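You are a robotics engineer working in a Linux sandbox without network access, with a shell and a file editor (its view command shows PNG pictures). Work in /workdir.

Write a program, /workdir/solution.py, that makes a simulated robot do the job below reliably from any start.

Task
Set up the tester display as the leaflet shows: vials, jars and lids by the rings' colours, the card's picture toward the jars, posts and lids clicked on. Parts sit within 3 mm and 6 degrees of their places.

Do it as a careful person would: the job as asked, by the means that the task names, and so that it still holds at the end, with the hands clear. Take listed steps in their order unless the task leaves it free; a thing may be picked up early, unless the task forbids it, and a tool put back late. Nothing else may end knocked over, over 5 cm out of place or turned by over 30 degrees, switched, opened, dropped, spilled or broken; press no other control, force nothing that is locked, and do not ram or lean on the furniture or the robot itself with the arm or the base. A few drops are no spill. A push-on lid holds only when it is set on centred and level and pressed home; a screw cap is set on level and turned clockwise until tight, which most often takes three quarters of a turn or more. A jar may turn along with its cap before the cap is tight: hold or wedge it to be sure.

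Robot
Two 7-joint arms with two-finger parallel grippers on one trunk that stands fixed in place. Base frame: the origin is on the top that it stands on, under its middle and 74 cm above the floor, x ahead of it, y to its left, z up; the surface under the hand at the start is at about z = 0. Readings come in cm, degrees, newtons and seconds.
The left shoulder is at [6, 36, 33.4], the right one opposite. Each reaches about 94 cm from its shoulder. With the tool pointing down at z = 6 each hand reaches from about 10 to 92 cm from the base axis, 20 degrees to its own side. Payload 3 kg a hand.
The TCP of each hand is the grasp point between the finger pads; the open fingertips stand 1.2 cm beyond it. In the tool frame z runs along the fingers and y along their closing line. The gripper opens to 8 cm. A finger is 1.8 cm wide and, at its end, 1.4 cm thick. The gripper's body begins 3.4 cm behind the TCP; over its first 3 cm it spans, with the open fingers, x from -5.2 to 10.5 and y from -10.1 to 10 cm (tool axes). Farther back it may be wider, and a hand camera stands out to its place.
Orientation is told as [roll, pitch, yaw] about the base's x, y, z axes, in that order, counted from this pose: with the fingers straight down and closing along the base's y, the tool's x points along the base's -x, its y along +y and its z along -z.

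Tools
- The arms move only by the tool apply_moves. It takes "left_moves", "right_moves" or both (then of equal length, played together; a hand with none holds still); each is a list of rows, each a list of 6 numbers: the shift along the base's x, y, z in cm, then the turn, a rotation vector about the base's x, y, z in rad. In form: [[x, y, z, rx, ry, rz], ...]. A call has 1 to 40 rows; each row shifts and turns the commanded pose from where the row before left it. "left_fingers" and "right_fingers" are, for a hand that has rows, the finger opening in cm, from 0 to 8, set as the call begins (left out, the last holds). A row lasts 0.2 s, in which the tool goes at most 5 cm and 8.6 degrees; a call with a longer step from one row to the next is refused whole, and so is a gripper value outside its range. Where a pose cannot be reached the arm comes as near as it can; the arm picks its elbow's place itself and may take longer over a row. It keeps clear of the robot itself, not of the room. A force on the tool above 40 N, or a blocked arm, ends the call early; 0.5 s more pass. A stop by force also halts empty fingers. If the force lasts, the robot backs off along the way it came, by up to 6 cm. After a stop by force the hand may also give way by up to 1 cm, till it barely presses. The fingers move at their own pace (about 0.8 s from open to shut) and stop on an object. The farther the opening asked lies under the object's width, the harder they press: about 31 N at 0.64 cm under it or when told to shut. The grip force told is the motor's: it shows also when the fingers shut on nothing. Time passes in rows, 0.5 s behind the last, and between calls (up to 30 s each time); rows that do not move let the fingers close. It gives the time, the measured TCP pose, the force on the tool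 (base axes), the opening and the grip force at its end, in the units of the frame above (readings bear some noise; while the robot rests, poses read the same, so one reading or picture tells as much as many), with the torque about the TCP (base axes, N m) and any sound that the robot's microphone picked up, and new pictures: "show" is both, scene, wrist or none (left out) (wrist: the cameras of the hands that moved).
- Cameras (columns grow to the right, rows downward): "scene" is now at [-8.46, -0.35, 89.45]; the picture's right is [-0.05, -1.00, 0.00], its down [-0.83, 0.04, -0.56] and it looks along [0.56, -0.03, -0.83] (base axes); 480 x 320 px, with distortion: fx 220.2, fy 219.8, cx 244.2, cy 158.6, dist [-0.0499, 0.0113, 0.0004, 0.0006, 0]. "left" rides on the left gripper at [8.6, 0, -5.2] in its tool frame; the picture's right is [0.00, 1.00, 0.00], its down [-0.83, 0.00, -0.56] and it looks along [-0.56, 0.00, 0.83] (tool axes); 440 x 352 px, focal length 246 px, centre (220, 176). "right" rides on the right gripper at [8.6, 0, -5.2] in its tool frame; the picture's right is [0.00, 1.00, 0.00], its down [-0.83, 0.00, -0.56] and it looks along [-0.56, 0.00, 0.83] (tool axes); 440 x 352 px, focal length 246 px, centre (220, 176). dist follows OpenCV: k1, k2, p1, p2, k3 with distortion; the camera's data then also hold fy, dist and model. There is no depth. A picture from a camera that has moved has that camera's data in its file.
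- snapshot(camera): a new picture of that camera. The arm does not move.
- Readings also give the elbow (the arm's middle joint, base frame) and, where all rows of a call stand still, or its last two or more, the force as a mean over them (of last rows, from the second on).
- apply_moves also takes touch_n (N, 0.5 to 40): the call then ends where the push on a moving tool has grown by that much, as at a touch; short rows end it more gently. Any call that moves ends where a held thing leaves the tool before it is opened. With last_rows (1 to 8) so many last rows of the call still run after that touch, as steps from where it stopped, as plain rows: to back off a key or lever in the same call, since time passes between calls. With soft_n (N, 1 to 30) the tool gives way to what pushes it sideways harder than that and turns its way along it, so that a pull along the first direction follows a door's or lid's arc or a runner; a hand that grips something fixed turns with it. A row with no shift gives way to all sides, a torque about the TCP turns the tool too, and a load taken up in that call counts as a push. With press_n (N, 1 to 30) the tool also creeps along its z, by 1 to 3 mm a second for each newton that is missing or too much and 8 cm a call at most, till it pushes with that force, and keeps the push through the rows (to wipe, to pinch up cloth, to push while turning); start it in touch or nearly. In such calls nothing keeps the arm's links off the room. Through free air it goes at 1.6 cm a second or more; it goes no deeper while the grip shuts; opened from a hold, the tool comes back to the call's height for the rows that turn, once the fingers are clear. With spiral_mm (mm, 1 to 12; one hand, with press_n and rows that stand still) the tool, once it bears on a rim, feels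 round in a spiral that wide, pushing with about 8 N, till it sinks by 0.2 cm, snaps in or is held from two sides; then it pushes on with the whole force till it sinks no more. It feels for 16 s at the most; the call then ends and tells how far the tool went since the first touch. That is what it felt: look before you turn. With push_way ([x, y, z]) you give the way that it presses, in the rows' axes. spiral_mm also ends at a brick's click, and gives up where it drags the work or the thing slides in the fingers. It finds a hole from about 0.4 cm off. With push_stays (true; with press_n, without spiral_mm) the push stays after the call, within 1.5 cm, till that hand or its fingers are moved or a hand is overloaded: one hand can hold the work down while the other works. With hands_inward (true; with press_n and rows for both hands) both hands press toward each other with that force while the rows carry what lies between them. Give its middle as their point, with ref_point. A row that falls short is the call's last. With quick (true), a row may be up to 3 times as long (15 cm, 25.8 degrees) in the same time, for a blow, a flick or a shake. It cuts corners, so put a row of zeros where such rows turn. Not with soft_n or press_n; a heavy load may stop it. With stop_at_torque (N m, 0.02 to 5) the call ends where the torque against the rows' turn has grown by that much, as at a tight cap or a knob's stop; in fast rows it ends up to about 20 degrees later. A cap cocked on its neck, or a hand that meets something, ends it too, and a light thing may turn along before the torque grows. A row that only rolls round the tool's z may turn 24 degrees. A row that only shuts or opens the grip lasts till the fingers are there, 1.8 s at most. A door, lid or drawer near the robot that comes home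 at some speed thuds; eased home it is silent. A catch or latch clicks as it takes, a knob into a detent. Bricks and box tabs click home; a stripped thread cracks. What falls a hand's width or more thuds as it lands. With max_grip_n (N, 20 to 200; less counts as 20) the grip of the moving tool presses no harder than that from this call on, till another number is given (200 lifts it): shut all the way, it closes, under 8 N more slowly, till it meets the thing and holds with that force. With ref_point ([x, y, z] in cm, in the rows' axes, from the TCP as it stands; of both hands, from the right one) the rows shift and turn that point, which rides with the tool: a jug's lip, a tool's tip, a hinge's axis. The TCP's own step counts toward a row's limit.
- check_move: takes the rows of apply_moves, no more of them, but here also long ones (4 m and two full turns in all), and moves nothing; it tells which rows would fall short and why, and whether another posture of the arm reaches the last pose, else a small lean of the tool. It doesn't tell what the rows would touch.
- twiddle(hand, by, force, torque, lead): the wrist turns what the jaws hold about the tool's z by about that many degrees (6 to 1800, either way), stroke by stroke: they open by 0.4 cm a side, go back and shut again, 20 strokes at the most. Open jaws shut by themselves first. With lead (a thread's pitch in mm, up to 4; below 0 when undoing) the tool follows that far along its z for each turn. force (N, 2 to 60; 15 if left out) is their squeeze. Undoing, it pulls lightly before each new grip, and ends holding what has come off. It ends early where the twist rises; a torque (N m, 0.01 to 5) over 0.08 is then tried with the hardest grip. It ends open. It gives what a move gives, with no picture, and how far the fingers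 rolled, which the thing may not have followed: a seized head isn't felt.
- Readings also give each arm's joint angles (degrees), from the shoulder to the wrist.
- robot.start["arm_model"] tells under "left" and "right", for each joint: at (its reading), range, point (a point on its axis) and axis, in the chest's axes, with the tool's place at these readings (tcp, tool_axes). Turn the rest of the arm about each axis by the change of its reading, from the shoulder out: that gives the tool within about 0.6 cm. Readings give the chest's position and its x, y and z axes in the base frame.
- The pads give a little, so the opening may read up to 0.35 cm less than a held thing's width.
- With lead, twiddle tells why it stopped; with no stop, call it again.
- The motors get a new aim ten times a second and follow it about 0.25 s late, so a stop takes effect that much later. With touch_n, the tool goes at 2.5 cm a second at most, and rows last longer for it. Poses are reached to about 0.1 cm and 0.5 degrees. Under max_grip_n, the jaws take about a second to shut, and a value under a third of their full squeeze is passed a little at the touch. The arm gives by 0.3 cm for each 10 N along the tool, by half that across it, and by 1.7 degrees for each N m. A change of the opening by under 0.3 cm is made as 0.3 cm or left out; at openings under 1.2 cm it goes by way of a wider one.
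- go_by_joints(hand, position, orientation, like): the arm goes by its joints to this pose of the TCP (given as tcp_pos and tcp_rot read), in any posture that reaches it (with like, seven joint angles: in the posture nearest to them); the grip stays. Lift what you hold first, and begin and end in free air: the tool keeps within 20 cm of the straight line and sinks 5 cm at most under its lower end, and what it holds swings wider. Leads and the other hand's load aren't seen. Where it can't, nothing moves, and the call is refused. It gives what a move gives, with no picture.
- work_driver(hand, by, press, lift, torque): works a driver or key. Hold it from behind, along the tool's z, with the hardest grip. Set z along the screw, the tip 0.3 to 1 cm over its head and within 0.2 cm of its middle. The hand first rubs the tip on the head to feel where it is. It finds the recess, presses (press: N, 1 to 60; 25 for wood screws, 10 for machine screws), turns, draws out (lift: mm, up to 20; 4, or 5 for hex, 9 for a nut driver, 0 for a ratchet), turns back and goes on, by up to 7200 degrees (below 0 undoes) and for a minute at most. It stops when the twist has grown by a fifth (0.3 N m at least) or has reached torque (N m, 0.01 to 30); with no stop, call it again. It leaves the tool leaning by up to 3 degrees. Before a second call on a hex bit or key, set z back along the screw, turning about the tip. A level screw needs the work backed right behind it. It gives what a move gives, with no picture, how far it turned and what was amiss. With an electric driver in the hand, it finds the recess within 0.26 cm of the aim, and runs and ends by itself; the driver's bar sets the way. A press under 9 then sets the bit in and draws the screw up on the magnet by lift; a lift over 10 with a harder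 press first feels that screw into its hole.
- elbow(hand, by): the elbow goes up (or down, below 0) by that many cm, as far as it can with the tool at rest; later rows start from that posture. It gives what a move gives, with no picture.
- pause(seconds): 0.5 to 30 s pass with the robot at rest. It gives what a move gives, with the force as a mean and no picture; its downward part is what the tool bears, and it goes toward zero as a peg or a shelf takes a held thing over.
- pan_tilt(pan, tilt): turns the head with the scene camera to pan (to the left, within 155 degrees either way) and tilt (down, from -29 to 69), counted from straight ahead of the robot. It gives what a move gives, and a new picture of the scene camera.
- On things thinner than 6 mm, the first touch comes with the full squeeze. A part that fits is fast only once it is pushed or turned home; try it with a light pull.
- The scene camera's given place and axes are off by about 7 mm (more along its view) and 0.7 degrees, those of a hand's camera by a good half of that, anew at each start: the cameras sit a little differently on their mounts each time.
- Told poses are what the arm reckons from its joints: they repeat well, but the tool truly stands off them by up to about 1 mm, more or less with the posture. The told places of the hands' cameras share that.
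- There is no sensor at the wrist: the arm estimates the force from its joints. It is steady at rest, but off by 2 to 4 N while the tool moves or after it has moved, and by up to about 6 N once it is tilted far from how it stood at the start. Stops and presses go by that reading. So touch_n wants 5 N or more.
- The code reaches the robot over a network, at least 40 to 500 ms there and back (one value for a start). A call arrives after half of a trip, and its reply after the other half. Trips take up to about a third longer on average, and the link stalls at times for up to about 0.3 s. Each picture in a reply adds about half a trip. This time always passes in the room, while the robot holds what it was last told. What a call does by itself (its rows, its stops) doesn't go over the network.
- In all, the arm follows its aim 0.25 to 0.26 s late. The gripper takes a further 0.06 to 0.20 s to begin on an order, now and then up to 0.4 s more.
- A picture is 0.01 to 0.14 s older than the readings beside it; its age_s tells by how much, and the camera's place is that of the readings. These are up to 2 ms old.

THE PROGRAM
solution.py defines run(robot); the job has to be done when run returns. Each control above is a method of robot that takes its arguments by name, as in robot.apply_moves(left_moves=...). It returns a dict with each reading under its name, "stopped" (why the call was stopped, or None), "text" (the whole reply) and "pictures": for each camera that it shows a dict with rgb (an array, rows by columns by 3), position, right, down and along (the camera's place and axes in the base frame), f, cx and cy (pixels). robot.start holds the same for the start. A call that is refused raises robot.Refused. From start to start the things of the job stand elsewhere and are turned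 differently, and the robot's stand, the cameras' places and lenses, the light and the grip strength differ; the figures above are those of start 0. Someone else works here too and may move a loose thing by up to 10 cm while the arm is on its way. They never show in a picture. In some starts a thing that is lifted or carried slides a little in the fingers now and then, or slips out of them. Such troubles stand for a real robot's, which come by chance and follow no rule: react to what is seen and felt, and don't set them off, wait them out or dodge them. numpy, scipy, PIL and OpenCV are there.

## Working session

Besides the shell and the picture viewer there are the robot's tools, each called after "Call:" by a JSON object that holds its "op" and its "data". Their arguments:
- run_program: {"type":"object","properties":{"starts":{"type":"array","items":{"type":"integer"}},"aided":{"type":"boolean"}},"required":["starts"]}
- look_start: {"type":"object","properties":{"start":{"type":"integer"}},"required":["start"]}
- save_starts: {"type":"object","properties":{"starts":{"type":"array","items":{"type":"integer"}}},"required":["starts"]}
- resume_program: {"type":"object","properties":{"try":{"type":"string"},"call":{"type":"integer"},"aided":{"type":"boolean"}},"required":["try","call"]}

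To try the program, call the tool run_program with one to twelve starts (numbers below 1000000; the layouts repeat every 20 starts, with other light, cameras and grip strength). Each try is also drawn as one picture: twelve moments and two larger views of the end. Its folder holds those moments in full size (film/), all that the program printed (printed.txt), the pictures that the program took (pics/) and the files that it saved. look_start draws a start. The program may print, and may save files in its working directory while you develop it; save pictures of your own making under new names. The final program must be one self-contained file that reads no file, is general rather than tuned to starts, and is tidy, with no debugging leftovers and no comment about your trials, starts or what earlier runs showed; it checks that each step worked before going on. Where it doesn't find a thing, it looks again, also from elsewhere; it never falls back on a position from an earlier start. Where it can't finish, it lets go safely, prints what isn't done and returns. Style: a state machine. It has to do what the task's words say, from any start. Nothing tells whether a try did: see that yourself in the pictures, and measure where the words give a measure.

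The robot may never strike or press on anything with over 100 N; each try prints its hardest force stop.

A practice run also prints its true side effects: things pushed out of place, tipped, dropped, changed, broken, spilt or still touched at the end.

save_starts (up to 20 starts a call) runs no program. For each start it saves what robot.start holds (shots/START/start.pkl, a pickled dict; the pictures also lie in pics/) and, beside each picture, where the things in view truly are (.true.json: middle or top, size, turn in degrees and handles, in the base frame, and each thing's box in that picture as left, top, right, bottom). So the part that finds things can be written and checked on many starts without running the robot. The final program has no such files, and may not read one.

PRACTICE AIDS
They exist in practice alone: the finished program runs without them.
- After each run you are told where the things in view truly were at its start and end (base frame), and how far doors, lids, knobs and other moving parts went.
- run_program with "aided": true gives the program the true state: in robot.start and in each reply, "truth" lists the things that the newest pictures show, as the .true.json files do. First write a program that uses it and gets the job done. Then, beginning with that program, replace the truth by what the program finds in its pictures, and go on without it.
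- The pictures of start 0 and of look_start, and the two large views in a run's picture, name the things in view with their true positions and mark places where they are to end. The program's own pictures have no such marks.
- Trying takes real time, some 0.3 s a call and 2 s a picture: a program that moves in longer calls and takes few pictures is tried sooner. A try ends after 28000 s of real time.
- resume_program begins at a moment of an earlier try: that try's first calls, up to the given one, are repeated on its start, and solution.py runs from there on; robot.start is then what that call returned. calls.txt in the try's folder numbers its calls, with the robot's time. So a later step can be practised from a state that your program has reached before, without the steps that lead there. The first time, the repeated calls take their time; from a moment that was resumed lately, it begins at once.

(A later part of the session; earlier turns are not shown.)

Call:
{"op": "run_program", "data": {"starts": [160,161,162,163,164,165,166,167,168,169,170,178]}}

```text
start 160: the program ran to its end; ended at 1040 s after 474 calls; force stops 0; side effects: none; picture: runs/067_start160/film.png
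truly, at the start (base frame, cm): display plinth middle [55.2, -2.2, 1.3], turned -70.0 degrees; display riser middle [48.0, -27.7, 2.6], turned 134.0 degrees; header card middle [36.2, -32.5, 4.8], turned 90.0 degrees; pink serum vial middle [67.5, -27.8, 3.2], turned 174.0 degrees; pink cream jar middle [68.4, 22.5, 1.6], turned -172.0 degrees; teal serum vial middle [58.1, -44.6, 3.8], turned -179.0 degrees; teal cream jar middle [61.7, 28.4, 2.2], turned -111.0 degrees; orange serum vial middle [67.3, -22.2, 1.1], turned 96.0 degrees; orange cream jar middle [52.0, 20.5, 2.2], turned 90.0 degrees; purple serum vial middle [67.0, -34.3, 3.2], turned -44.0 degrees; purple cream jar middle [52.0, 27.7, 2.2], turned 90.0 degrees; card post middle [41.0, 35.5, 4.6], turned 90.0 degrees; card post middle [52.0, 35.5, 4.6], turned 90.0 degrees; pink jar lid middle [38.0, 27.7, 1.3], turned 90.0 degrees; teal jar lid middle [38.0, 20.5, 1.3], turned 90.0 degrees; orange jar lid middle [45.0, 27.7, 1.3], turned 90.0 degrees
truly, at the end (base frame, cm): display plinth middle [55.1, -2.2, 1.3], turned -70.0 degrees; display riser middle [56.4, -1.7, 3.4], turned 110.0 degrees; header card middle [61.8, 0.2, 11.8], turned -70.0 degrees; pink serum vial middle [53.3, 6.5, 7.4], turned -156.0 degrees; pink cream jar middle [47.0, 4.1, 3.0], turned 158.0 degrees; teal serum vial middle [55.4, 1.1, 7.4], turned -132.0 degrees; teal cream jar middle [49.0, -1.4, 3.0], turned -135.0 degrees; orange serum vial middle [57.5, -4.3, 7.4], turned 79.0 degrees; orange cream jar middle [51.0, -6.7, 3.0], turned 59.0 degrees; purple serum vial middle [59.5, -9.8, 7.4], turned -15.0 degrees; purple cream jar middle [53.0, -12.3, 3.0], turned 90.0 degrees; card post middle [64.2, -6.4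, 5.4], turned 110.0 degrees; card post middle [59.4, 6.8, 5.4], turned 110.0 degrees; pink jar lid middle [47.0, 4.1, 4.5], turned 75.0 degrees; teal jar lid middle [49.0, -1.4, 4.5], turned 60.0 degrees; orange jar lid middle [51.0, -6.7, 4.5], turned 59.0 degrees
post: set
post: set
riser: set
card: set
teal vial: set
purple vial: set
pink vial: set
orange vial: set
orange jar: set
pink jar: set
purple jar: set
teal jar: set
purple lid: set
teal lid: set
pink lid: set
orange lid: set
The display is set up.

start 161: the program ran to its end; ended at 928 s after 476 calls; force stops 0; side effects: none; picture: runs/067_start161/film.png
truly, at the start (base frame, cm): display plinth middle [53.6, -4.3, 1.3], turned 157.0 degrees; display riser middle [47.6, -29.9, 2.6], turned 122.0 degrees; header card middle [36.2, -32.5, 4.8], turned 90.0 degrees; pink serum vial middle [58.0, -29.7, 3.8], turned 90.0 degrees; pink cream jar middle [59.0, 20.5, 2.2], turned 90.0 degrees; teal serum vial middle [66.0, -40.9, 3.2], turned -92.0 degrees; teal cream jar middle [67.0, 18.6, 1.6], turned 165.0 degrees; orange serum vial middle [66.5, -23.7, 3.2], turned 60.0 degrees; orange cream jar middle [52.0, 20.5, 2.2], turned 90.0 degrees; purple serum vial middle [67.0, -35.9, 3.2], turned 108.0 degrees; purple cream jar middle [52.0, 27.7, 2.2], turned 90.0 degrees; card post middle [41.0, 35.5, 4.6], turned 90.0 degrees; card post middle [52.0, 35.5, 4.6], turned 90.0 degrees; pink jar lid middle [38.0, 27.7, 1.3], turned 90.0 degrees; teal jar lid middle [38.0, 20.5, 1.3], turned 90.0 degrees; orange jar lid middle [44.0, 25.9, 1.3], turned -104.0 degrees
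truly, at the end (base frame, cm): display plinth middle [53.7, -4.3, 1.3], turned 157.0 degrees; display riser middle [53.1, -5.5, 3.4], turned 157.0 degrees; header card middle [50.9, -10.8, 11.8], turned 157.0 degrees; pink serum vial middle [61.2, -8.9, 7.4], turned 119.0 degrees; pink cream jar middle [63.8, -2.7, 3.0], turned 107.0 degrees; teal serum vial middle [55.8, -6.6, 7.4], turned -32.0 degrees; teal cream jar middle [58.5, -0.4, 3.0], turned 173.0 degrees; orange serum vial middle [50.5, -4.3, 7.4], turned 105.0 degrees; orange cream jar middle [53.2, 1.9, 3.0], turned 60.0 degrees; purple serum vial middle [45.1, -2.0, 7.4], turned -116.0 degrees; purple cream jar middle [47.8, 4.2, 3.0], turned 60.0 degrees; card post middle [44.4, -8.0, 5.4], turned 157.0 degrees; card post middle [57.3, -13.6, 5.4], turned 157.0 degrees; pink jar lid middle [63.8, -2.7, 4.5], turned 90.0 degrees; teal jar lid middle [58.5, -0.4, 4.5], turned 75.0 degrees; orange jar lid middle [53.2, 1.9, 4.5], turned -119.0 degrees
carry (post): the left hand was stopped: stopped in row 17 (left hand): the held thing left the tool; the commanded pose is now the measured one
post: set
post: set
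riser: set
card: set
pink vial: set
purple vial: set
orange vial: set
teal vial: set
purple jar: set
orange jar: set
pink jar: set
teal jar: set
purple lid: set
teal lid: set
pink lid: set
orange lid: set
The display is set up.

start 162: the program ran to its end; ended at 795 s after 464 calls; force stops 0; side effects: none; picture: runs/067_start162/film.png
truly, at the start (base frame, cm): display plinth middle [51.3, 3.2, 1.3], turned -107.0 degrees; display riser middle [46.5, -27.5, 2.6], turned 90.0 degrees; header card middle [36.2, -27.5, 4.8], turned 90.0 degrees; pink serum vial middle [59.1, -27.3, 3.8], turned 7.0 degrees; pink cream jar middle [67.6, 32.8, 1.6], turned 168.0 degrees; teal serum vial middle [66.6, -33.4, 1.1], turned -91.0 degrees; teal cream jar middle [59.0, 32.7, 2.2], turned 90.0 degrees; orange serum vial middle [67.6, -17.1, 3.2], turned 137.0 degrees; orange cream jar middle [52.0, 25.5, 2.2], turned 90.0 degrees; purple serum vial middle [65.4, -26.3, 3.2], turned 68.0 degrees; purple cream jar middle [52.0, 32.7, 2.2], turned 90.0 degrees; card post middle [41.0, 40.5, 4.6], turned 90.0 degrees; card post middle [52.0, 40.5, 4.6], turned 90.0 degrees; pink jar lid middle [38.0, 32.7, 1.3], turned 90.0 degrees; teal jar lid middle [38.0, 25.5, 1.3], turned 90.0 degrees; orange jar lid middle [45.0, 32.7, 1.3], turned 90.0 degrees
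truly, at the end (base frame, cm): display plinth middle [51.4, 3.3, 1.3], turned -107.0 degrees; display riser middle [52.7, 2.9, 3.4], turned 73.0 degrees; header card middle [58.2, 1.2, 11.8], turned -107.0 degrees; pink serum vial middle [55.1, 11.2, 7.4], turned 37.0 degrees; pink cream jar middle [48.6, 13.2, 3.0], turned 137.0 degrees; teal serum vial middle [53.5, 5.6, 7.4], turned -163.0 degrees; teal cream jar middle [47.0, 7.7, 3.0], turned 61.0 degrees; orange serum vial middle [51.8, 0.2, 7.4], turned 152.0 degrees; orange cream jar middle [45.2, 2.0, 3.0], turned 56.0 degrees; purple serum vial middle [50.1, -5.4, 7.4], turned 113.0 degrees; purple cream jar middle [43.6, -3.4, 3.0], turned 45.0 degrees; card post middle [60.2, 7.9, 5.4], turned 73.0 degrees; card post middle [56.1, -5.5, 5.4], turned 73.0 degrees; pink jar lid middle [48.6, 13.2, 4.5], turned 76.0 degrees; teal jar lid middle [47.0, 7.7, 4.5], turned -59.0 degrees; orange jar lid middle [45.2, 2.0, 4.5], turned 71.0 degrees
post: set
post: set
riser: set
card: set
teal vial: set
pink vial: set
purple vial: set
orange vial: set
purple jar: set
orange jar: set
teal jar: set
approach (pink jar): it is not where it was
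pink jar: set
purple lid: set
pink lid: set
teal lid: set
orange lid: set
The display is set up.

start 163: the program ran to its end; ended at 878 s after 452 calls; force stops 0; side effects: none; picture: runs/067_start163/film.png
truly, at the start (base frame, cm): display plinth middle [54.0, -6.2, 1.3], turned 177.0 degrees; display riser middle [49.1, -42.3, 2.6], turned 21.0 degrees; header card middle [35.8, -35.1, 4.8], turned 89.0 degrees; pink serum vial middle [65.7, -33.0, 3.2], turned 168.0 degrees; pink cream jar middle [58.8, 13.0, 2.2], turned 125.0 degrees; teal serum vial middle [67.4, -48.5, 3.2], turned 118.0 degrees; teal cream jar middle [67.2, 25.3, 1.6], turned -176.0 degrees; orange serum vial middle [54.2, -29.6, 3.8], turned 10.0 degrees; orange cream jar middle [51.4, 13.3, 2.2], turned -147.0 degrees; purple serum vial middle [66.1, -42.4, 3.2], turned -77.0 degrees; purple cream jar middle [52.0, 22.7, 2.2], turned 90.0 degrees; card post middle [41.0, 30.5, 4.6], turned 90.0 degrees; card post middle [52.0, 30.5, 4.6], turned 90.0 degrees; pink jar lid middle [38.0, 22.7, 1.3], turned 90.0 degrees; teal jar lid middle [38.0, 15.5, 1.3], turned 90.0 degrees; orange jar lid middle [45.0, 22.7, 1.3], turned 90.0 degrees
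truly, at the end (base frame, cm): display plinth middle [54.1, -6.4, 1.3], turned 177.0 degrees; display riser middle [53.9, -7.8, 3.4], turned 176.0 degrees; header card middle [53.6, -13.4, 11.8], turned 177.0 degrees; pink serum vial middle [62.6, -8.3, 7.4], turned -117.0 degrees; pink cream jar middle [63.0, -1.3, 3.0], turned 50.0 degrees; teal serum vial middle [56.8, -7.9, 7.4], turned 163.0 degrees; teal cream jar middle [57.2, -1.0, 3.0], turned 156.0 degrees; orange serum vial middle [51.1, -7.5, 7.4], turned -10.0 degrees; orange cream jar middle [51.6, -0.7, 3.0], turned -146.0 degrees; purple serum vial middle [45.2, -7.1, 7.4], turned -47.0 degrees; purple cream jar middle [45.7, -0.3, 3.0], turned 44.0 degrees; card post middle [46.7, -13.1, 5.4], turned 177.0 degrees; card post middle [60.6, -13.9, 5.4], turned 177.0 degrees; pink jar lid middle [63.0, -1.3, 4.5], turned 60.0 degrees; teal jar lid middle [57.2, -1.0, 4.5], turned 120.0 degrees; orange jar lid middle [51.6, -0.7, 4.5], turned 75.0 degrees
post: set
post: set
riser: set
card: set
orange vial: set
pink vial: set
purple vial: set
teal vial: set
purple jar: set
teal jar: set
orange jar: set
pink jar: set
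purple lid: set
orange lid: set
pink lid: set
teal lid: set
The display is set up.

start 164: the program ran to its end; ended at 956 s after 465 calls; force stops 0; side effects: none; picture: runs/067_start164/film.png
truly, at the start (base frame, cm): display plinth middle [54.3, -6.2, 1.3], turned 170.0 degrees; display riser middle [48.9, -32.9, 2.6], turned -99.0 degrees; header card middle [35.8, -38.0, 4.8], turned 92.0 degrees; pink serum vial middle [67.3, -27.6, 3.2], turned 4.0 degrees; pink cream jar middle [67.6, 11.1, 1.6], turned -6.0 degrees; teal serum vial middle [54.3, -48.0, 3.8], turned 68.0 degrees; teal cream jar middle [64.5, 21.8, 1.9], turned -22.0 degrees; orange serum vial middle [58.3, -28.5, 3.8], turned -167.0 degrees; orange cream jar middle [52.0, 15.5, 2.2], turned 90.0 degrees; purple serum vial middle [66.5, -43.5, 1.1], turned -90.0 degrees; purple cream jar middle [52.0, 22.7, 2.2], turned 90.0 degrees; card post middle [41.0, 30.5, 4.6], turned 90.0 degrees; card post middle [52.0, 30.5, 4.6], turned 90.0 degrees; pink jar lid middle [38.0, 22.7, 1.3], turned 90.0 degrees; teal jar lid middle [38.8, 14.6, 1.3], turned 178.0 degrees; orange jar lid middle [45.0, 22.7, 1.3], turned 90.0 degrees
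truly, at the end (base frame, cm): display plinth middle [54.1, -6.2, 1.3], turned 170.0 degrees; display riser middle [53.8, -7.6, 3.4], turned 170.0 degrees; header card middle [52.8, -13.3, 11.8], turned 170.0 degrees; pink serum vial middle [62.4, -9.1, 7.4], turned 33.0 degrees; pink cream jar middle [63.6, -2.4, 3.0], turned -21.0 degrees; teal serum vial middle [56.7, -8.2, 7.4], turned 113.0 degrees; teal cream jar middle [58.0, -1.4, 3.0], turned 23.0 degrees; orange serum vial middle [51.0, -7.0, 7.4], turned 148.0 degrees; orange cream jar middle [52.2, -0.3, 3.0], turned 81.0 degrees; purple serum vial middle [45.3, -6.1, 7.4], turned -81.0 degrees; purple cream jar middle [46.5, 0.7, 3.0], turned 60.0 degrees; card post middle [45.9, -12.0, 5.4], turned 170.0 degrees; card post middle [59.7, -14.5, 5.4], turned 170.0 degrees; pink jar lid middle [63.6, -2.4, 4.5], turned 60.0 degrees; teal jar lid middle [58.0, -1.4, 4.5], turned -136.0 degrees; orange jar lid middle [52.2, -0.3, 4.5], turned 75.0 degrees
post: set
post: set
riser: set
card: set
purple vial: set
pink vial: set
orange vial: set
teal vial: set
purple jar: set
orange jar: set
pink jar: set
teal jar: set
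purple lid: set
teal lid: set
orange lid: set
pink lid: set
card: set
The display is set up.

start 165: the program ran to its end; ended at 951 s after 459 calls; force stops 0; side effects: none; picture: runs/067_start165/film.png
truly, at the start (base frame, cm): display plinth middle [49.4, 10.5, 1.3], turned 176.0 degrees; display riser middle [65.4, -15.6, 2.4], turned -100.0 degrees; header card middle [36.2, -22.5, 4.8], turned 90.0 degrees; pink serum vial middle [53.6, -21.1, 3.8], turned 64.0 degrees; pink cream jar middle [67.1, 35.5, 1.6], turned 4.0 degrees; teal serum vial middle [52.7, -30.4, 3.8], turned 130.0 degrees; teal cream jar middle [60.8, 38.6, 2.2], turned 43.0 degrees; orange serum vial middle [54.1, -14.2, 3.8], turned 113.0 degrees; orange cream jar middle [52.0, 30.5, 2.2], turned 90.0 degrees; purple serum vial middle [58.0, -25.3, 3.8], turned 90.0 degrees; purple cream jar middle [52.0, 37.7, 2.2], turned 90.0 degrees; card post middle [41.0, 45.5, 4.6], turned 90.0 degrees; card post middle [52.0, 45.5, 4.6], turned 90.0 degrees; pink jar lid middle [38.0, 37.7, 1.3], turned 90.0 degrees; teal jar lid middle [38.0, 30.5, 1.3], turned 90.0 degrees; orange jar lid middle [45.0, 37.7, 1.3], turned 90.0 degrees
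truly, at the end (base frame, cm): display plinth middle [49.2, 10.2, 1.3], turned 175.0 degrees; display riser middle [49.0, 8.9, 3.4], turned -5.0 degrees; header card middle [48.7, 3.2, 11.8], turned 175.0 degrees; pink serum vial middle [57.7, 8.0, 7.4], turned 149.0 degrees; pink cream jar middle [58.3, 14.8, 3.0], turned -12.0 degrees; teal serum vial middle [51.9, 8.7, 7.4], turned 114.0 degrees; teal cream jar middle [52.6, 15.4, 3.0], turned 39.0 degrees; orange serum vial middle [46.2, 9.2, 7.4], turned 127.0 degrees; orange cream jar middle [46.8, 15.9, 3.0], turned 75.0 degrees; purple serum vial middle [40.4, 9.7, 7.4], turned 90.0 degrees; purple cream jar middle [41.0, 16.5, 3.0], turned 60.0 degrees; card post middle [41.6, 3.8, 5.4], turned 175.0 degrees; card post middle [55.5, 2.5, 5.4], turned 175.0 degrees; pink jar lid middle [58.3, 14.8, 4.5], turned 149.0 degrees; teal jar lid middle [52.6, 15.4, 4.5], turned 92.0 degrees; orange jar lid middle [46.8, 15.9, 4.5], turned 120.0 degrees
post: set
post: set
riser: set
card: set
orange vial: set
pink vial: set
purple vial: set
teal vial: set
orange jar: set
pink jar: set
purple jar: set
teal jar: set
orange lid: set
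purple lid: set
pink lid: set
teal lid: set
The display is set up.

start 166: the program ran to its end; ended at 838 s after 486 calls; force stops 0; side effects: none; picture: runs/067_start166/film.png
truly, at the start (base frame, cm): display plinth middle [55.5, 8.9, 1.3], turned 166.0 degrees; display riser middle [46.5, -22.5, 2.6], turned 90.0 degrees; header card middle [36.2, -22.5, 4.8], turned 90.0 degrees; pink serum vial middle [54.1, -20.8, 3.8], turned -142.0 degrees; pink cream jar middle [58.8, 30.9, 2.2], turned -173.0 degrees; teal serum vial middle [62.1, -27.1, 3.8], turned 103.0 degrees; teal cream jar middle [68.4, 35.5, 1.6], turned 37.0 degrees; orange serum vial middle [54.4, -12.6, 3.8], turned -8.0 degrees; orange cream jar middle [52.7, 31.2, 2.2], turned 93.0 degrees; purple serum vial middle [58.0, -25.3, 3.8], turned 90.0 degrees; purple cream jar middle [52.4, 38.4, 2.2], turned 93.0 degrees; card post middle [40.9, 45.6, 4.6], turned 93.0 degrees; card post middle [51.9, 46.2, 4.6], turned 93.0 degrees; pink jar lid middle [38.4, 37.6, 1.3], turned 93.0 degrees; teal jar lid middle [38.8, 30.4, 1.3], turned 93.0 degrees; orange jar lid middle [45.4, 38.0, 1.3], turned 93.0 degrees
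truly, at the end (base frame, cm): display plinth middle [55.4, 8.9, 1.3], turned 166.0 degrees; display riser middle [55.0, 7.6, 3.4], turned 166.0 degrees; header card middle [53.7, 2.0, 11.8], turned 166.0 degrees; pink serum vial middle [63.5, 5.5, 7.4], turned -97.0 degrees; pink cream jar middle [65.2, 12.2, 3.0], turned 173.0 degrees; teal serum vial middle [57.8, 7.0, 7.4], turned 148.0 degrees; teal cream jar middle [59.5, 13.5, 3.0], turned 22.0 degrees; orange serum vial middle [52.2, 8.4, 7.4], turned 22.0 degrees; orange cream jar middle [53.9, 14.9, 3.0], turned 64.0 degrees; purple serum vial middle [46.5, 9.7, 7.4], turned 78.0 degrees; purple cream jar middle [48.2, 16.4, 3.0], turned 69.0 degrees; card post middle [46.9, 3.7, 5.4], turned 166.0 degrees; card post middle [60.5, 0.3, 5.4], turned -14.0 degrees; pink jar lid middle [65.2, 12.2, 4.5], turned -177.0 degrees; teal jar lid middle [59.5, 13.5, 4.5], turned 78.0 degrees; orange jar lid middle [53.9, 14.9, 4.5], turned 108.0 degrees
post: set
post: set
approach (riser): it is not where it was
riser: set
card: set
orange vial: set
pink vial: set
purple vial: set
teal vial: set
purple jar: set
orange jar: set
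pink jar: set
teal jar: set
orange lid: set
purple lid: set
teal lid: set
pink lid: set
The display is set up.

start 167: the program ran to its end; ended at 999 s after 449 calls; force stops 0; side effects: none; picture: runs/067_start167/film.png
truly, at the start (base frame, cm): display plinth middle [52.7, 0.0, 1.3], turned -167.0 degrees; display riser middle [42.6, -34.5, 2.6], turned -84.0 degrees; header card middle [36.2, -32.5, 4.8], turned 90.0 degrees; pink serum vial middle [53.8, -28.5, 3.8], turned 37.0 degrees; pink cream jar middle [68.5, 16.5, 1.6], turned 53.0 degrees; teal serum vial middle [67.5, -35.6, 3.2], turned 11.0 degrees; teal cream jar middle [59.0, 27.7, 2.2], turned 90.0 degrees; orange serum vial middle [58.5, -26.4, 3.8], turned -74.0 degrees; orange cream jar middle [52.0, 20.5, 2.2], turned 90.0 degrees; purple serum vial middle [54.5, -34.7, 3.8], turned -103.0 degrees; purple cream jar middle [50.0, 28.2, 2.2], turned 39.0 degrees; card post middle [41.0, 35.5, 4.6], turned 90.0 degrees; card post middle [52.0, 35.5, 4.6], turned 90.0 degrees; pink jar lid middle [38.0, 27.7, 1.3], turned 90.0 degrees; teal jar lid middle [38.0, 20.5, 1.3], turned 90.0 degrees; orange jar lid middle [43.7, 27.8, 1.3], turned -13.0 degrees
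truly, at the end (base frame, cm): display plinth middle [52.1, -0.1, 1.3], turned -167.0 degrees; display riser middle [52.4, -1.5, 3.4], turned 13.0 degrees; header card middle [53.7, -7.0, 11.8], turned -167.0 degrees; pink serum vial middle [60.8, 0.6, 7.4], turned -23.0 degrees; pink cream jar middle [59.4, 7.2, 3.0], turned 39.0 degrees; teal serum vial middle [55.2, -0.7, 7.4], turned 25.0 degrees; teal cream jar middle [53.6, 5.9, 3.0], turned 60.0 degrees; orange serum vial middle [49.5, -2.1, 7.4], turned -89.0 degrees; orange cream jar middle [48.0, 4.6, 3.0], turned 75.0 degrees; purple serum vial middle [43.8, -3.5, 7.4], turned -72.0 degrees; purple cream jar middle [42.3, 3.2, 3.0], turned 8.0 degrees; card post middle [60.5, -5.5, 5.4], turned -167.0 degrees; card post middle [46.9, -8.6, 5.4], turned 13.0 degrees; pink jar lid middle [59.4, 7.2, 4.5], turned 60.0 degrees; teal jar lid middle [53.6, 5.9, 4.5], turned -150.0 degrees; orange jar lid middle [48.0, 4.6, 4.5], turned 76.0 degrees
post: set
post: set
riser: set
card: set
purple vial: set
pink vial: set
orange vial: set
teal vial: set
orange jar: set
pink jar: set
purple jar: set
teal jar: set
purple lid: set
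orange lid: set
pink lid: set
teal lid: set
The display is set up.

start 168: the program ran to its end; ended at 838 s after 458 calls; force stops 0; side effects: none; picture: runs/067_start168/film.png
truly, at the start (base frame, cm): display plinth middle [45.0, -1.8, 1.3], turned 88.0 degrees; display riser middle [43.5, -27.1, 2.6], turned 76.0 degrees; header card middle [36.2, -32.5, 4.8], turned 90.0 degrees; pink serum vial middle [66.8, -30.1, 1.1], turned -88.0 degrees; pink cream jar middle [59.9, 21.3, 2.2], turned -148.0 degrees; teal serum vial middle [58.0, -44.5, 3.8], turned 60.0 degrees; teal cream jar middle [61.1, 28.3, 2.2], turned 89.0 degrees; orange serum vial middle [66.8, -24.9, 3.2], turned -35.0 degrees; orange cream jar middle [51.4, 19.8, 2.2], turned 90.0 degrees; purple serum vial middle [66.9, -35.0, 3.2], turned 129.0 degrees; purple cream jar middle [55.6, 27.0, 2.2], turned 90.0 degrees; card post middle [40.4, 34.8, 4.6], turned 90.0 degrees; card post middle [51.4, 34.8, 4.6], turned 90.0 degrees; pink jar lid middle [38.6, 25.1, 1.3], turned -159.0 degrees; teal jar lid middle [37.9, 18.3, 1.3], turned -116.0 degrees; orange jar lid middle [44.4, 27.0, 1.3], turned 90.0 degrees
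truly, at the end (base frame, cm): display plinth middle [44.8, -1.9, 1.3], turned 89.0 degrees; display riser middle [43.4, -1.8, 3.4], turned -91.0 degrees; header card middle [37.8, -1.7, 11.8], turned 89.0 degrees; pink serum vial middle [43.3, -10.5, 7.4], turned 103.0 degrees; pink cream jar middle [50.2, -10.8, 3.0], turned 178.0 degrees; teal serum vial middle [43.4, -4.7, 7.4], turned 106.0 degrees; teal cream jar middle [50.2, -5.0, 3.0], turned 58.0 degrees; orange serum vial middle [43.5, 1.1, 7.4], turned -5.0 degrees; orange cream jar middle [50.4, 0.8, 3.0], turned 75.0 degrees; purple serum vial middle [43.6, 6.8, 7.4], turned 175.0 degrees; purple cream jar middle [50.4, 6.7, 3.0], turned 61.0 degrees; card post middle [37.6, -8.8, 5.4], turned 89.0 degrees; card post middle [37.9, 5.2, 5.4], turned 89.0 degrees; pink jar lid middle [50.2, -10.8, 4.5], turned 172.0 degrees; teal jar lid middle [50.2, -5.0, 4.5], turned -147.0 degrees; orange jar lid middle [50.4, 0.8, 4.5], turned 75.0 degrees
post: set
post: set
riser: set
card: set
pink vial: set
purple vial: set
orange vial: set
teal vial: set
orange jar: set
pink jar: set
purple jar: set
teal jar: set
purple lid: set
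orange lid: set
pink lid: set
teal lid: set
The display is set up.

start 169: the program ran to its end; ended at 1043 s after 478 calls; force stops 0; side effects: none; picture: runs/067_start169/film.png
truly, at the start (base frame, cm): display plinth middle [51.4, 8.3, 1.3], turned 87.0 degrees; display riser middle [44.5, -22.5, 2.6], turned -72.0 degrees; header card middle [36.2, -22.5, 4.8], turned 90.0 degrees; pink serum vial middle [57.0, -19.3, 3.8], turned -134.0 degrees; pink cream jar middle [64.1, 26.1, 1.9], turned -37.0 degrees; teal serum vial middle [59.1, -39.0, 1.1], turned 3.0 degrees; teal cream jar middle [59.0, 37.7, 2.2], turned 90.0 degrees; orange serum vial middle [61.8, -14.9, 3.8], turned -94.0 degrees; orange cream jar middle [53.1, 26.9, 2.2], turned 50.0 degrees; purple serum vial middle [65.5, -26.3, 3.2], turned 147.0 degrees; purple cream jar middle [52.0, 37.7, 2.2], turned 90.0 degrees; card post middle [41.0, 45.5, 4.6], turned 90.0 degrees; card post middle [52.0, 45.5, 4.6], turned 90.0 degrees; pink jar lid middle [38.0, 37.7, 1.3], turned 90.0 degrees; teal jar lid middle [38.0, 30.5, 1.3], turned 90.0 degrees; orange jar lid middle [45.1, 35.6, 1.3], turned -13.0 degrees
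truly, at the end (base frame, cm): display plinth middle [51.0, 8.1, 1.3], turned 86.0 degrees; display riser middle [49.7, 8.2, 3.4], turned -94.0 degrees; header card middle [44.0, 8.7, 11.8], turned 86.0 degrees; pink serum vial middle [49.2, -0.5, 7.4], turned -104.0 degrees; pink cream jar middle [56.0, -1.0, 3.0], turned -8.0 degrees; teal serum vial middle [49.5, 5.3, 7.4], turned -99.0 degrees; teal cream jar middle [56.3, 4.9, 3.0], turned 60.0 degrees; orange serum vial middle [49.9, 11.0, 7.4], turned -64.0 degrees; orange cream jar middle [56.6, 10.7, 3.0], turned 42.0 degrees; purple serum vial middle [50.3, 16.8, 7.4], turned -168.0 degrees; purple cream jar middle [57.0, 16.5, 3.0], turned 59.0 degrees; card post middle [44.3, 15.6, 5.4], turned 86.0 degrees; card post middle [43.5, 1.6, 5.4], turned 86.0 degrees; pink jar lid middle [56.0, -1.0, 4.5], turned 45.0 degrees; teal jar lid middle [56.3, 4.9, 4.5], turned 58.0 degrees; orange jar lid middle [56.6, 10.7, 4.5], turned -93.0 degrees
post: set
post: set
riser: set
card: set
teal vial: set
purple vial: set
pink vial: set
orange vial: set
orange jar: set
purple jar: set
teal jar: set
pink jar: set
approach (orange lid): it is not where it was
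purple lid: set
insert (orange lid): it stands on the rim of its seat
orange lid: set
teal lid: set
pink lid: set
The display is set up.

start 170: the program ran to its end; ended at 844 s after 448 calls; force stops 0; side effects: none; picture: runs/067_start170/film.png
truly, at the start (base frame, cm): display plinth middle [56.3, -2.3, 1.3], turned -85.0 degrees; display riser middle [46.0, -31.7, 2.6], turned 88.0 degrees; header card middle [35.7, -31.5, 4.8], turned 88.0 degrees; pink serum vial middle [67.3, -27.6, 3.2], turned -117.0 degrees; pink cream jar middle [61.0, 18.0, 2.2], turned 57.0 degrees; teal serum vial middle [52.7, -38.1, 3.8], turned -3.0 degrees; teal cream jar middle [67.7, 22.7, 1.6], turned -143.0 degrees; orange serum vial middle [61.2, -24.3, 3.8], turned 119.0 degrees; orange cream jar middle [52.0, 20.5, 2.2], turned 90.0 degrees; purple serum vial middle [66.0, -36.7, 3.2], turned 115.0 degrees; purple cream jar middle [54.1, 26.6, 2.2], turned 178.0 degrees; card post middle [41.0, 35.5, 4.6], turned 90.0 degrees; card post middle [52.0, 35.5, 4.6], turned 90.0 degrees; pink jar lid middle [38.0, 27.7, 1.3], turned 90.0 degrees; teal jar lid middle [38.0, 20.5, 1.3], turned 90.0 degrees; orange jar lid middle [45.0, 27.7, 1.3], turned 90.0 degrees
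truly, at the end (base frame, cm): display plinth middle [56.2, -2.4, 1.3], turned -85.0 degrees; display riser middle [57.6, -2.2, 3.4], turned 95.0 degrees; header card middle [63.3, -1.8, 11.8], turned -85.0 degrees; pink serum vial middle [56.8, 6.5, 7.4], turned -88.0 degrees; pink cream jar middle [50.0, 5.8, 3.0], turned 102.0 degrees; teal serum vial middle [57.3, 0.7, 7.4], turned 42.0 degrees; teal cream jar middle [50.5, 0.1, 3.0], turned -173.0 degrees; orange serum vial middle [57.7, -5.0, 7.4], turned 134.0 degrees; orange cream jar middle [51.0, -5.6, 3.0], turned 15.0 degrees; purple serum vial middle [58.2, -10.9, 7.4], turned 146.0 degrees; purple cream jar middle [51.5, -11.5, 3.0], turned 148.0 degrees; card post middle [63.9, -8.7, 5.4], turned 95.0 degrees; card post middle [62.7, 5.2, 5.4], turned 95.0 degrees; pink jar lid middle [50.0, 5.8, 4.5], turned 15.0 degrees; teal jar lid middle [50.5, 0.1, 4.5], turned 75.0 degrees; orange jar lid middle [51.0, -5.6, 4.5], turned 60.0 degrees
post: set
post: set
riser: set
card: set
teal vial: set
orange vial: set
purple vial: set
pink vial: set
purple jar: set
orange jar: set
pink jar: set
teal jar: set
purple lid: set
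teal lid: set
orange lid: set
pink lid: set
The display is set up.

start 178: the program ran to its end; ended at 864 s after 460 calls; force stops 0; side effects: none; picture: runs/067_start178/film.png
truly, at the start (base frame, cm): display plinth middle [47.1, 5.9, 1.3], turned -48.0 degrees; display riser middle [58.6, -18.2, 2.6], turned 111.0 degrees; header card middle [55.7, -32.7, 4.8], turned 135.0 degrees; pink serum vial middle [70.0, -14.6, 3.8], turned 102.0 degrees; pink cream jar middle [34.8, 23.2, 2.2], turned 122.0 degrees; teal serum vial middle [83.1, -19.6, 3.2], turned 59.0 degrees; teal cream jar middle [33.8, 34.6, 1.6], turned -66.0 degrees; orange serum vial middle [64.8, -10.3, 3.8], turned 155.0 degrees; orange cream jar middle [29.3, 15.9, 2.2], turned 135.0 degrees; purple serum vial middle [81.0, -14.7, 3.2], turned 34.0 degrees; purple cream jar middle [22.4, 20.7, 2.2], turned 40.0 degrees; card post middle [11.0, 18.7, 4.6], turned 135.0 degrees; card post middle [18.7, 26.5, 4.6], turned 135.0 degrees; pink jar lid middle [14.4, 11.1, 1.3], turned 135.0 degrees; teal jar lid middle [19.4, 6.0, 1.3], turned 135.0 degrees; orange jar lid middle [19.3, 16.1, 1.3], turned 135.0 degrees
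truly, at the end (base frame, cm): display plinth middle [47.1, 5.9, 1.3], turned -48.0 degrees; display riser middle [48.0, 6.9, 3.4], turned 132.0 degrees; header card middle [52.4, 10.7, 11.8], turned -48.0 degrees; pink serum vial middle [42.1, 13.2, 7.4], turned 132.0 degrees; pink cream jar middle [37.2, 8.6, 3.0], turned 91.0 degrees; teal serum vial middle [46.0, 9.0, 7.4], turned 88.0 degrees; teal cream jar middle [41.1, 4.4, 3.0], turned -80.0 degrees; orange serum vial middle [49.9, 4.7, 7.4], turned 170.0 degrees; orange cream jar middle [44.9, 0.0, 3.0], turned 113.0 degrees; purple serum vial middle [53.8, 0.5, 7.4], turned 97.0 degrees; purple cream jar middle [48.8, -4.2, 3.0], turned -4.0 degrees; card post middle [57.1, 5.5, 5.4], turned 133.0 degrees; card post middle [47.6, 15.9, 5.4], turned 133.0 degrees; pink jar lid middle [37.2, 8.6, 4.5], turned 90.0 degrees; teal jar lid middle [41.1, 4.4, 4.5], turned 120.0 degrees; orange jar lid middle [44.9, 0.0, 4.5], turned 75.0 degrees
post: set
post: set
riser: set
card: set
orange vial: set
pink vial: set
purple vial: set
teal vial: set
purple jar: set
pink jar: set
orange jar: set
teal jar: set
purple lid: set
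teal lid: set
orange lid: set
pink lid: set
The display is set up.
```

```bash
cd /workdir; cmp solution.py tmp/final_067.py && cmp solution.py runs/067_start160/solution.py && echo same; cat > tmp/chk067.py <<'E'
import numpy as np
# plinth, riser, card, posts(x,y,yaw), vials(p,t,o,pu), jars(p,t,o,pu)
D={
160:((55.1,-2.2,-70),(56.4,-1.7,110),(61.8,.2,-70),[(64.2,-6.4,110),(59.4,6.8,110)],[(53.3,6.5),(55.4,1.1),(57.5,-4.3),(59.5,-9.8)],[(47,4.1),(49,-1.4),(51,-6.7),(53,-12.3)]),
161:((53.7,-4.3,157),(53.1,-5.5,157),(50.9,-10.8,157),[(44.4,-8,157),(57.3,-13.6,157)],[(61.2,-8.9),(55.8,-6.6),(50.5,-4.3),(45.1,-2)],[(63.8,-2.7),(58.5,-.4),(53.2,1.9),(47.8,4.2)]),
162:((51.4,3.3,-107),(52.7,2.9,73),(58.2,1.2,-107),[(60.2,7.9,73),(56.1,-5.5,73)],[(55.1,11.2),(53.5,5.6),(51.8,.2),(50.1,-5.4)],[(48.6,13.2),(47,7.7),(45.2,2),(43.6,-3.4)]),
163:((54.1,-6.4,177),(53.9,-7.8,176),(53.6,-13.4,177),[(46.7,-13.1,177),(60.6,-13.9,177)],[(62.6,-8.3),(56.8,-7.9),(51.1,-7.5),(45.2,-7.1)],[(63,-1.3),(57.2,-1),(51.6,-.7),(45.7,-.3)]),
164:((54.1,-6.2,170),(53.8,-7.6,170),(52.8,-13.3,170),[(45.9,-12,170),(59.7,-14.5,170)],[(62.4,-9.1),(56.7,-8.2),(51,-7),(45.3,-6.1)],[(63.6,-2.4),(58,-1.4),(52.2,-.3),(46.5,.7)]),
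165:((49.2,10.2,175),(49,8.9,-5),(48.7,3.2,175),[(41.6,3.8,175),(55.5,2.5,175)],[(57.7,8),(51.9,8.7),(46.2,9.2),(40.4,9.7)],[(58.3,14.8),(52.6,15.4),(46.8,15.9),(41,16.5)]),
166:((55.4,8.9,166),(55,7.6,166),(53.7,2,166),[(46.9,3.7,166),(60.5,.3,-14)],[(63.5,5.5),(57.8,7),(52.2,8.4),(46.5,9.7)],[(65.2,12.2),(59.5,13.5),(53.9,14.9),(48.2,16.4)]),
167:((52.1,-.1,-167),(52.4,-1.5,13),(53.7,-7,-167),[(60.5,-5.5,-167),(46.9,-8.6,13)],[(60.8,.6),(55.2,-.7),(49.5,-2.1),(43.8,-3.5)],[(59.4,7.2),(53.6,5.9),(48,4.6),(42.3,3.2)]),
168:((44.8,-1.9,89),(43.4,-1.8,-91),(37.8,-1.7,89),[(37.6,-8.8,89),(37.9,5.2,89)],[(43.3,-10.5),(43.4,-4.7),(43.5,1.1),(43.6,6.8)],[(50.2,-10.8),(50.2,-5),(50.4,.8),(50.4,6.7)]),
169:((51,8.1,86),(49.7,8.2,-94),(44,8.7,86),[(44.3,15.6,86),(43.5,1.6,86)],[(49.2,-.5),(49.5,5.3),(49.9,11),(50.3,16.8)],[(56,-1),(56.3,4.9),(56.6,10.7),(57,16.5)]),
170:((56.2,-2.4,-85),(57.6,-2.2,95),(63.3,-1.8,-85),[(63.9,-8.7,95),(62.7,5.2,95)],[(56.8,6.5),(57.3,.7),(57.7,-5),(58.2,-10.9)],[(50,5.8),(50.5,.1),(51,-5.6),(51.5,-11.5)]),
178:((47.1,5.9,-48),(48,6.9,132),(52.4,10.7,-48),[(57.1,5.5,133),(47.6,15.9,133)],[(42.1,13.2),(46,9),(49.9,4.7),(53.8,.5)],[(37.2,8.6),(41.1,4.4),(44.9,0),(48.8,-4.2)])}
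C=(-8.7,-2.9,2.9,8.7)
for s,(P,R,K,posts,V,J) in D.items():
    a=np.radians(P[2]); M=np.array([[np.cos(a),-np.sin(a)],[np.sin(a),np.cos(a)]]); loc=lambda p:M.T@(np.array(p[:2])-P[:2])
    e=lambda p,q:np.linalg.norm(loc(p)-q)
    half=lambda p:abs((p[2]-P[2]+90)%180-90)
    print(s,'riser %.2f card %.2f (turn %.0f) posts %.2f vials %.2f jars %.2f  other turns %.0f'%(e(R,(0,1.4)),e(K,(0,7.1)),(K[2]-P[2]+180)%360-180,
      max(min(e(p,(x,7.1)) for x in(-7,7)) for p in posts),max(e(v,(x,1.4)) for v,x in zip(V,C)),max(e(v,(x,-5.5)) for v,x in zip(J,C)),max(map(half,[R,*posts]))))
E
python3 tmp/chk067.py; ls runs/067_start161 runs/067_start161/film; for s in 160 161 162 163 164 165 166 167 168 169 170 178; do echo $s clicks $(grep -c -i "snap\b\|click" runs/067_start$s/calls.txt); done; head -5 runs/067_start161/calls.txt
```

```text
same
160 riser 0.03 card 0.04 (turn 0) posts 0.06 vials 0.17 jars 0.13  other turns 0
161 riser 0.10 card 0.04 (turn 0) posts 0.13 vials 0.19 jars 0.09  other turns 0
162 riser 0.04 card 0.03 (turn 0) posts 0.05 vials 0.18 jars 0.16  other turns 0
163 riser 0.13 card 0.16 (turn 0) posts 0.13 vials 0.28 jars 0.15  other turns 1
164 riser 0.06 card 0.13 (turn 0) posts 0.11 vials 0.12 jars 0.14  other turns 0
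165 riser 0.12 card 0.14 (turn 0) posts 0.06 vials 0.16 jars 0.13  other turns 0
166 riser 0.08 card 0.02 (turn 0) posts 0.03 vials 0.18 jars 0.11  other turns 0
167 riser 0.04 card 0.02 (turn 0) posts 0.06 vials 0.16 jars 0.13  other turns 0
168 riser 0.08 card 0.12 (turn 0) posts 0.08 vials 0.09 jars 0.12  other turns 0
169 riser 0.10 card 0.13 (turn 0) posts 0.11 vials 0.20 jars 0.14  other turns 0
170 riser 0.08 card 0.03 (turn 0) posts 0.06 vials 0.22 jars 0.17  other turns 0
178 riser 0.15 card 0.05 (turn 0) posts 0.10 vials 0.24 jars 0.09  other turns 1
runs/067_start161:
calls.txt
film
film.png
pics
printed.txt
solution.py

runs/067_start161/film:
00_0s.png
01_33s.png
02_59s.png
03_105s.png
04_150s.png
05_215s.png
06_272s.png
07_381s.png
08_543s.png
09_706s.png
10_795s.png
11_928s.png
160 clicks 0
161 clicks 0
162 clicks 0
163 clicks 0
164 clicks 0
165 clicks 0
166 clicks 0
167 clicks 0
168 clicks 0
169 clicks 0
170 clicks 0
178 clicks 0
1 1.0 s apply_moves
2 3.4 s go_by_joints
3 5.9 s go_by_joints
4 6.1 s snapshot
5 10.8 s go_by_joints
```

View /workdir/runs/067_start161/film.png

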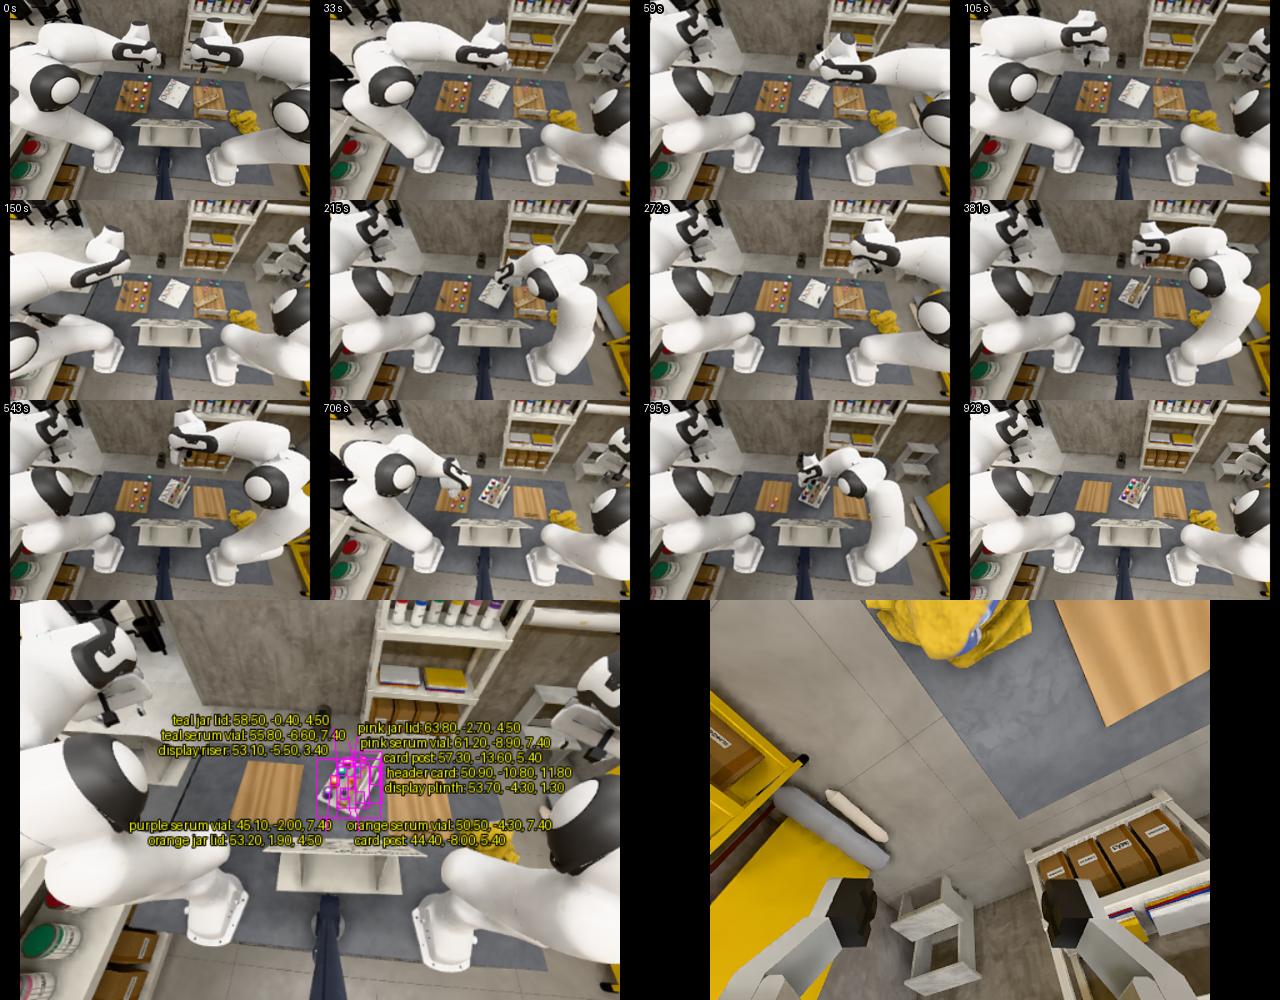

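```bash
cd /workdir; python3 - <<'E'
import glob,cv2,numpy as np
ims=[]
for s in (160,161,162,163,164,165,166,167,168,169,170,178):
    fs=sorted(glob.glob(f'runs/067_start{s}/pics/*.png'),key=lambda f:int(f.split('/')[-1].split('_')[0]))
    f=[f for f in fs if 'scene' not in f][-1]
    im=cv2.imread(f); cv2.putText(im,str(s),(6,22),0,0.7,(0,0,255),2); ims.append(im)
cv2.imwrite('tmp/ends067.png',np.vstack([np.hstack(ims[i:i+4]) for i in (0,4,8)]))
E
```

```text
(no output)
```

View /workdir/tmp/ends067.png

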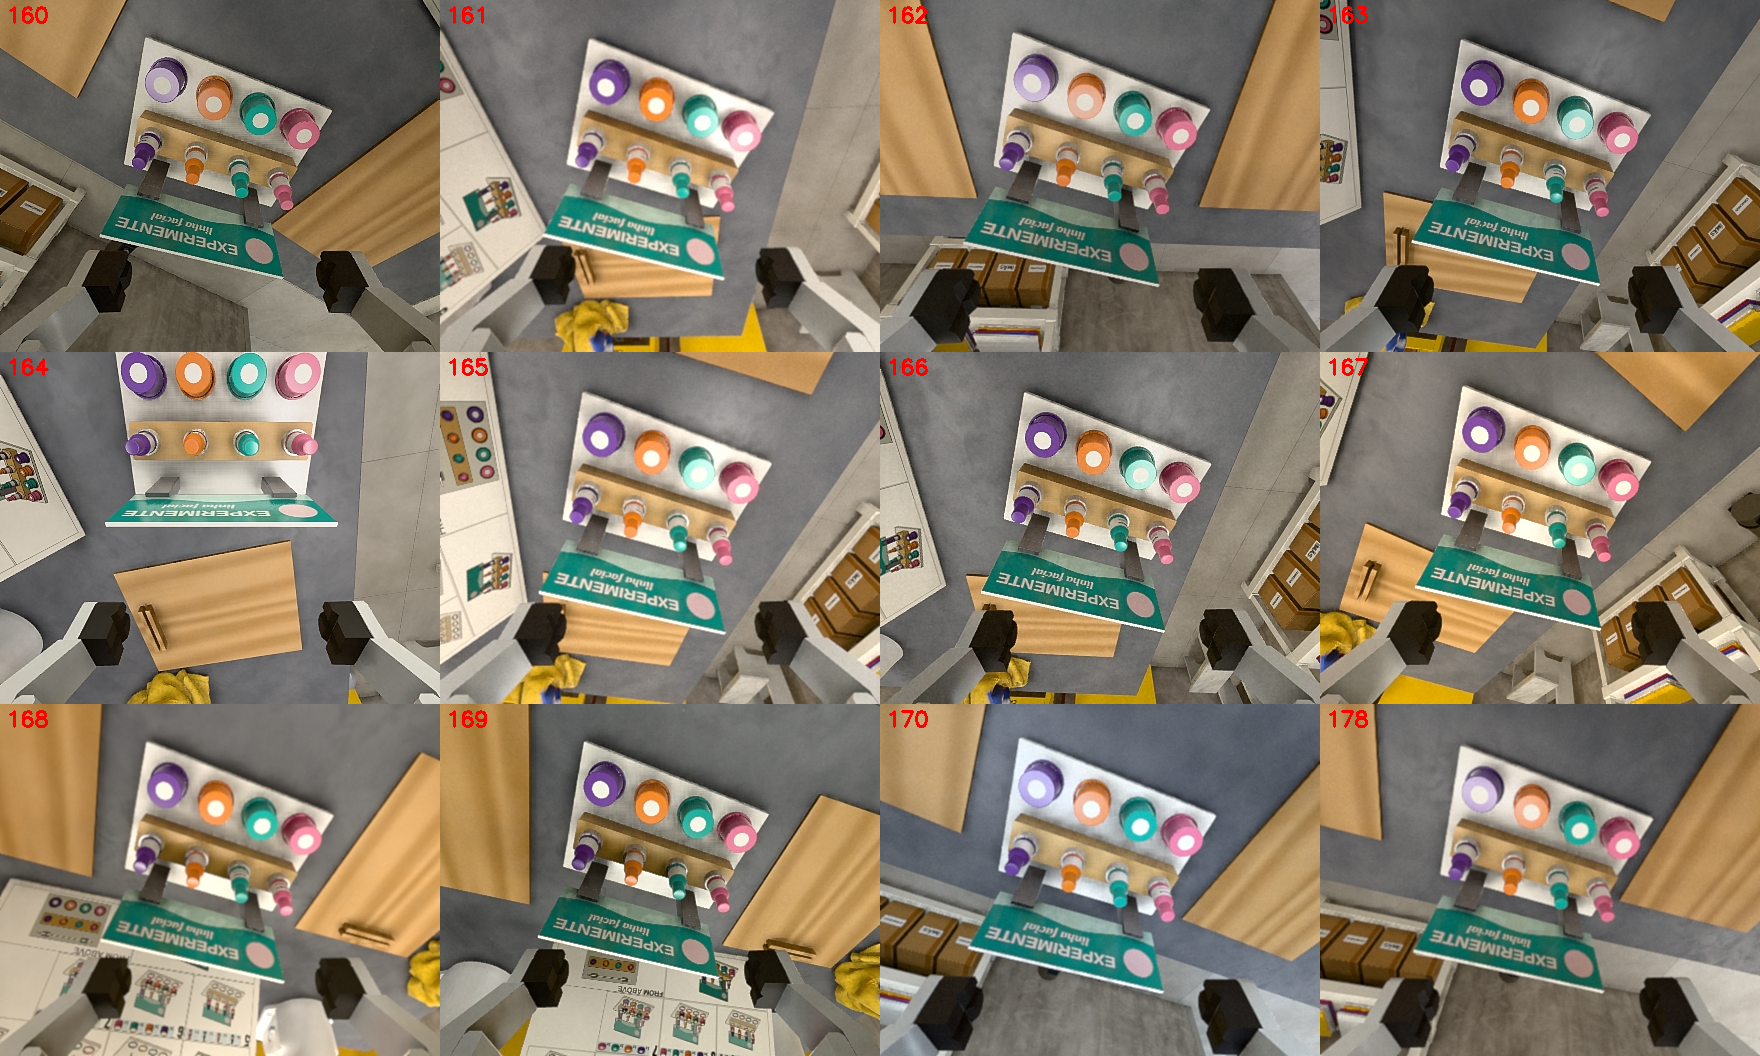

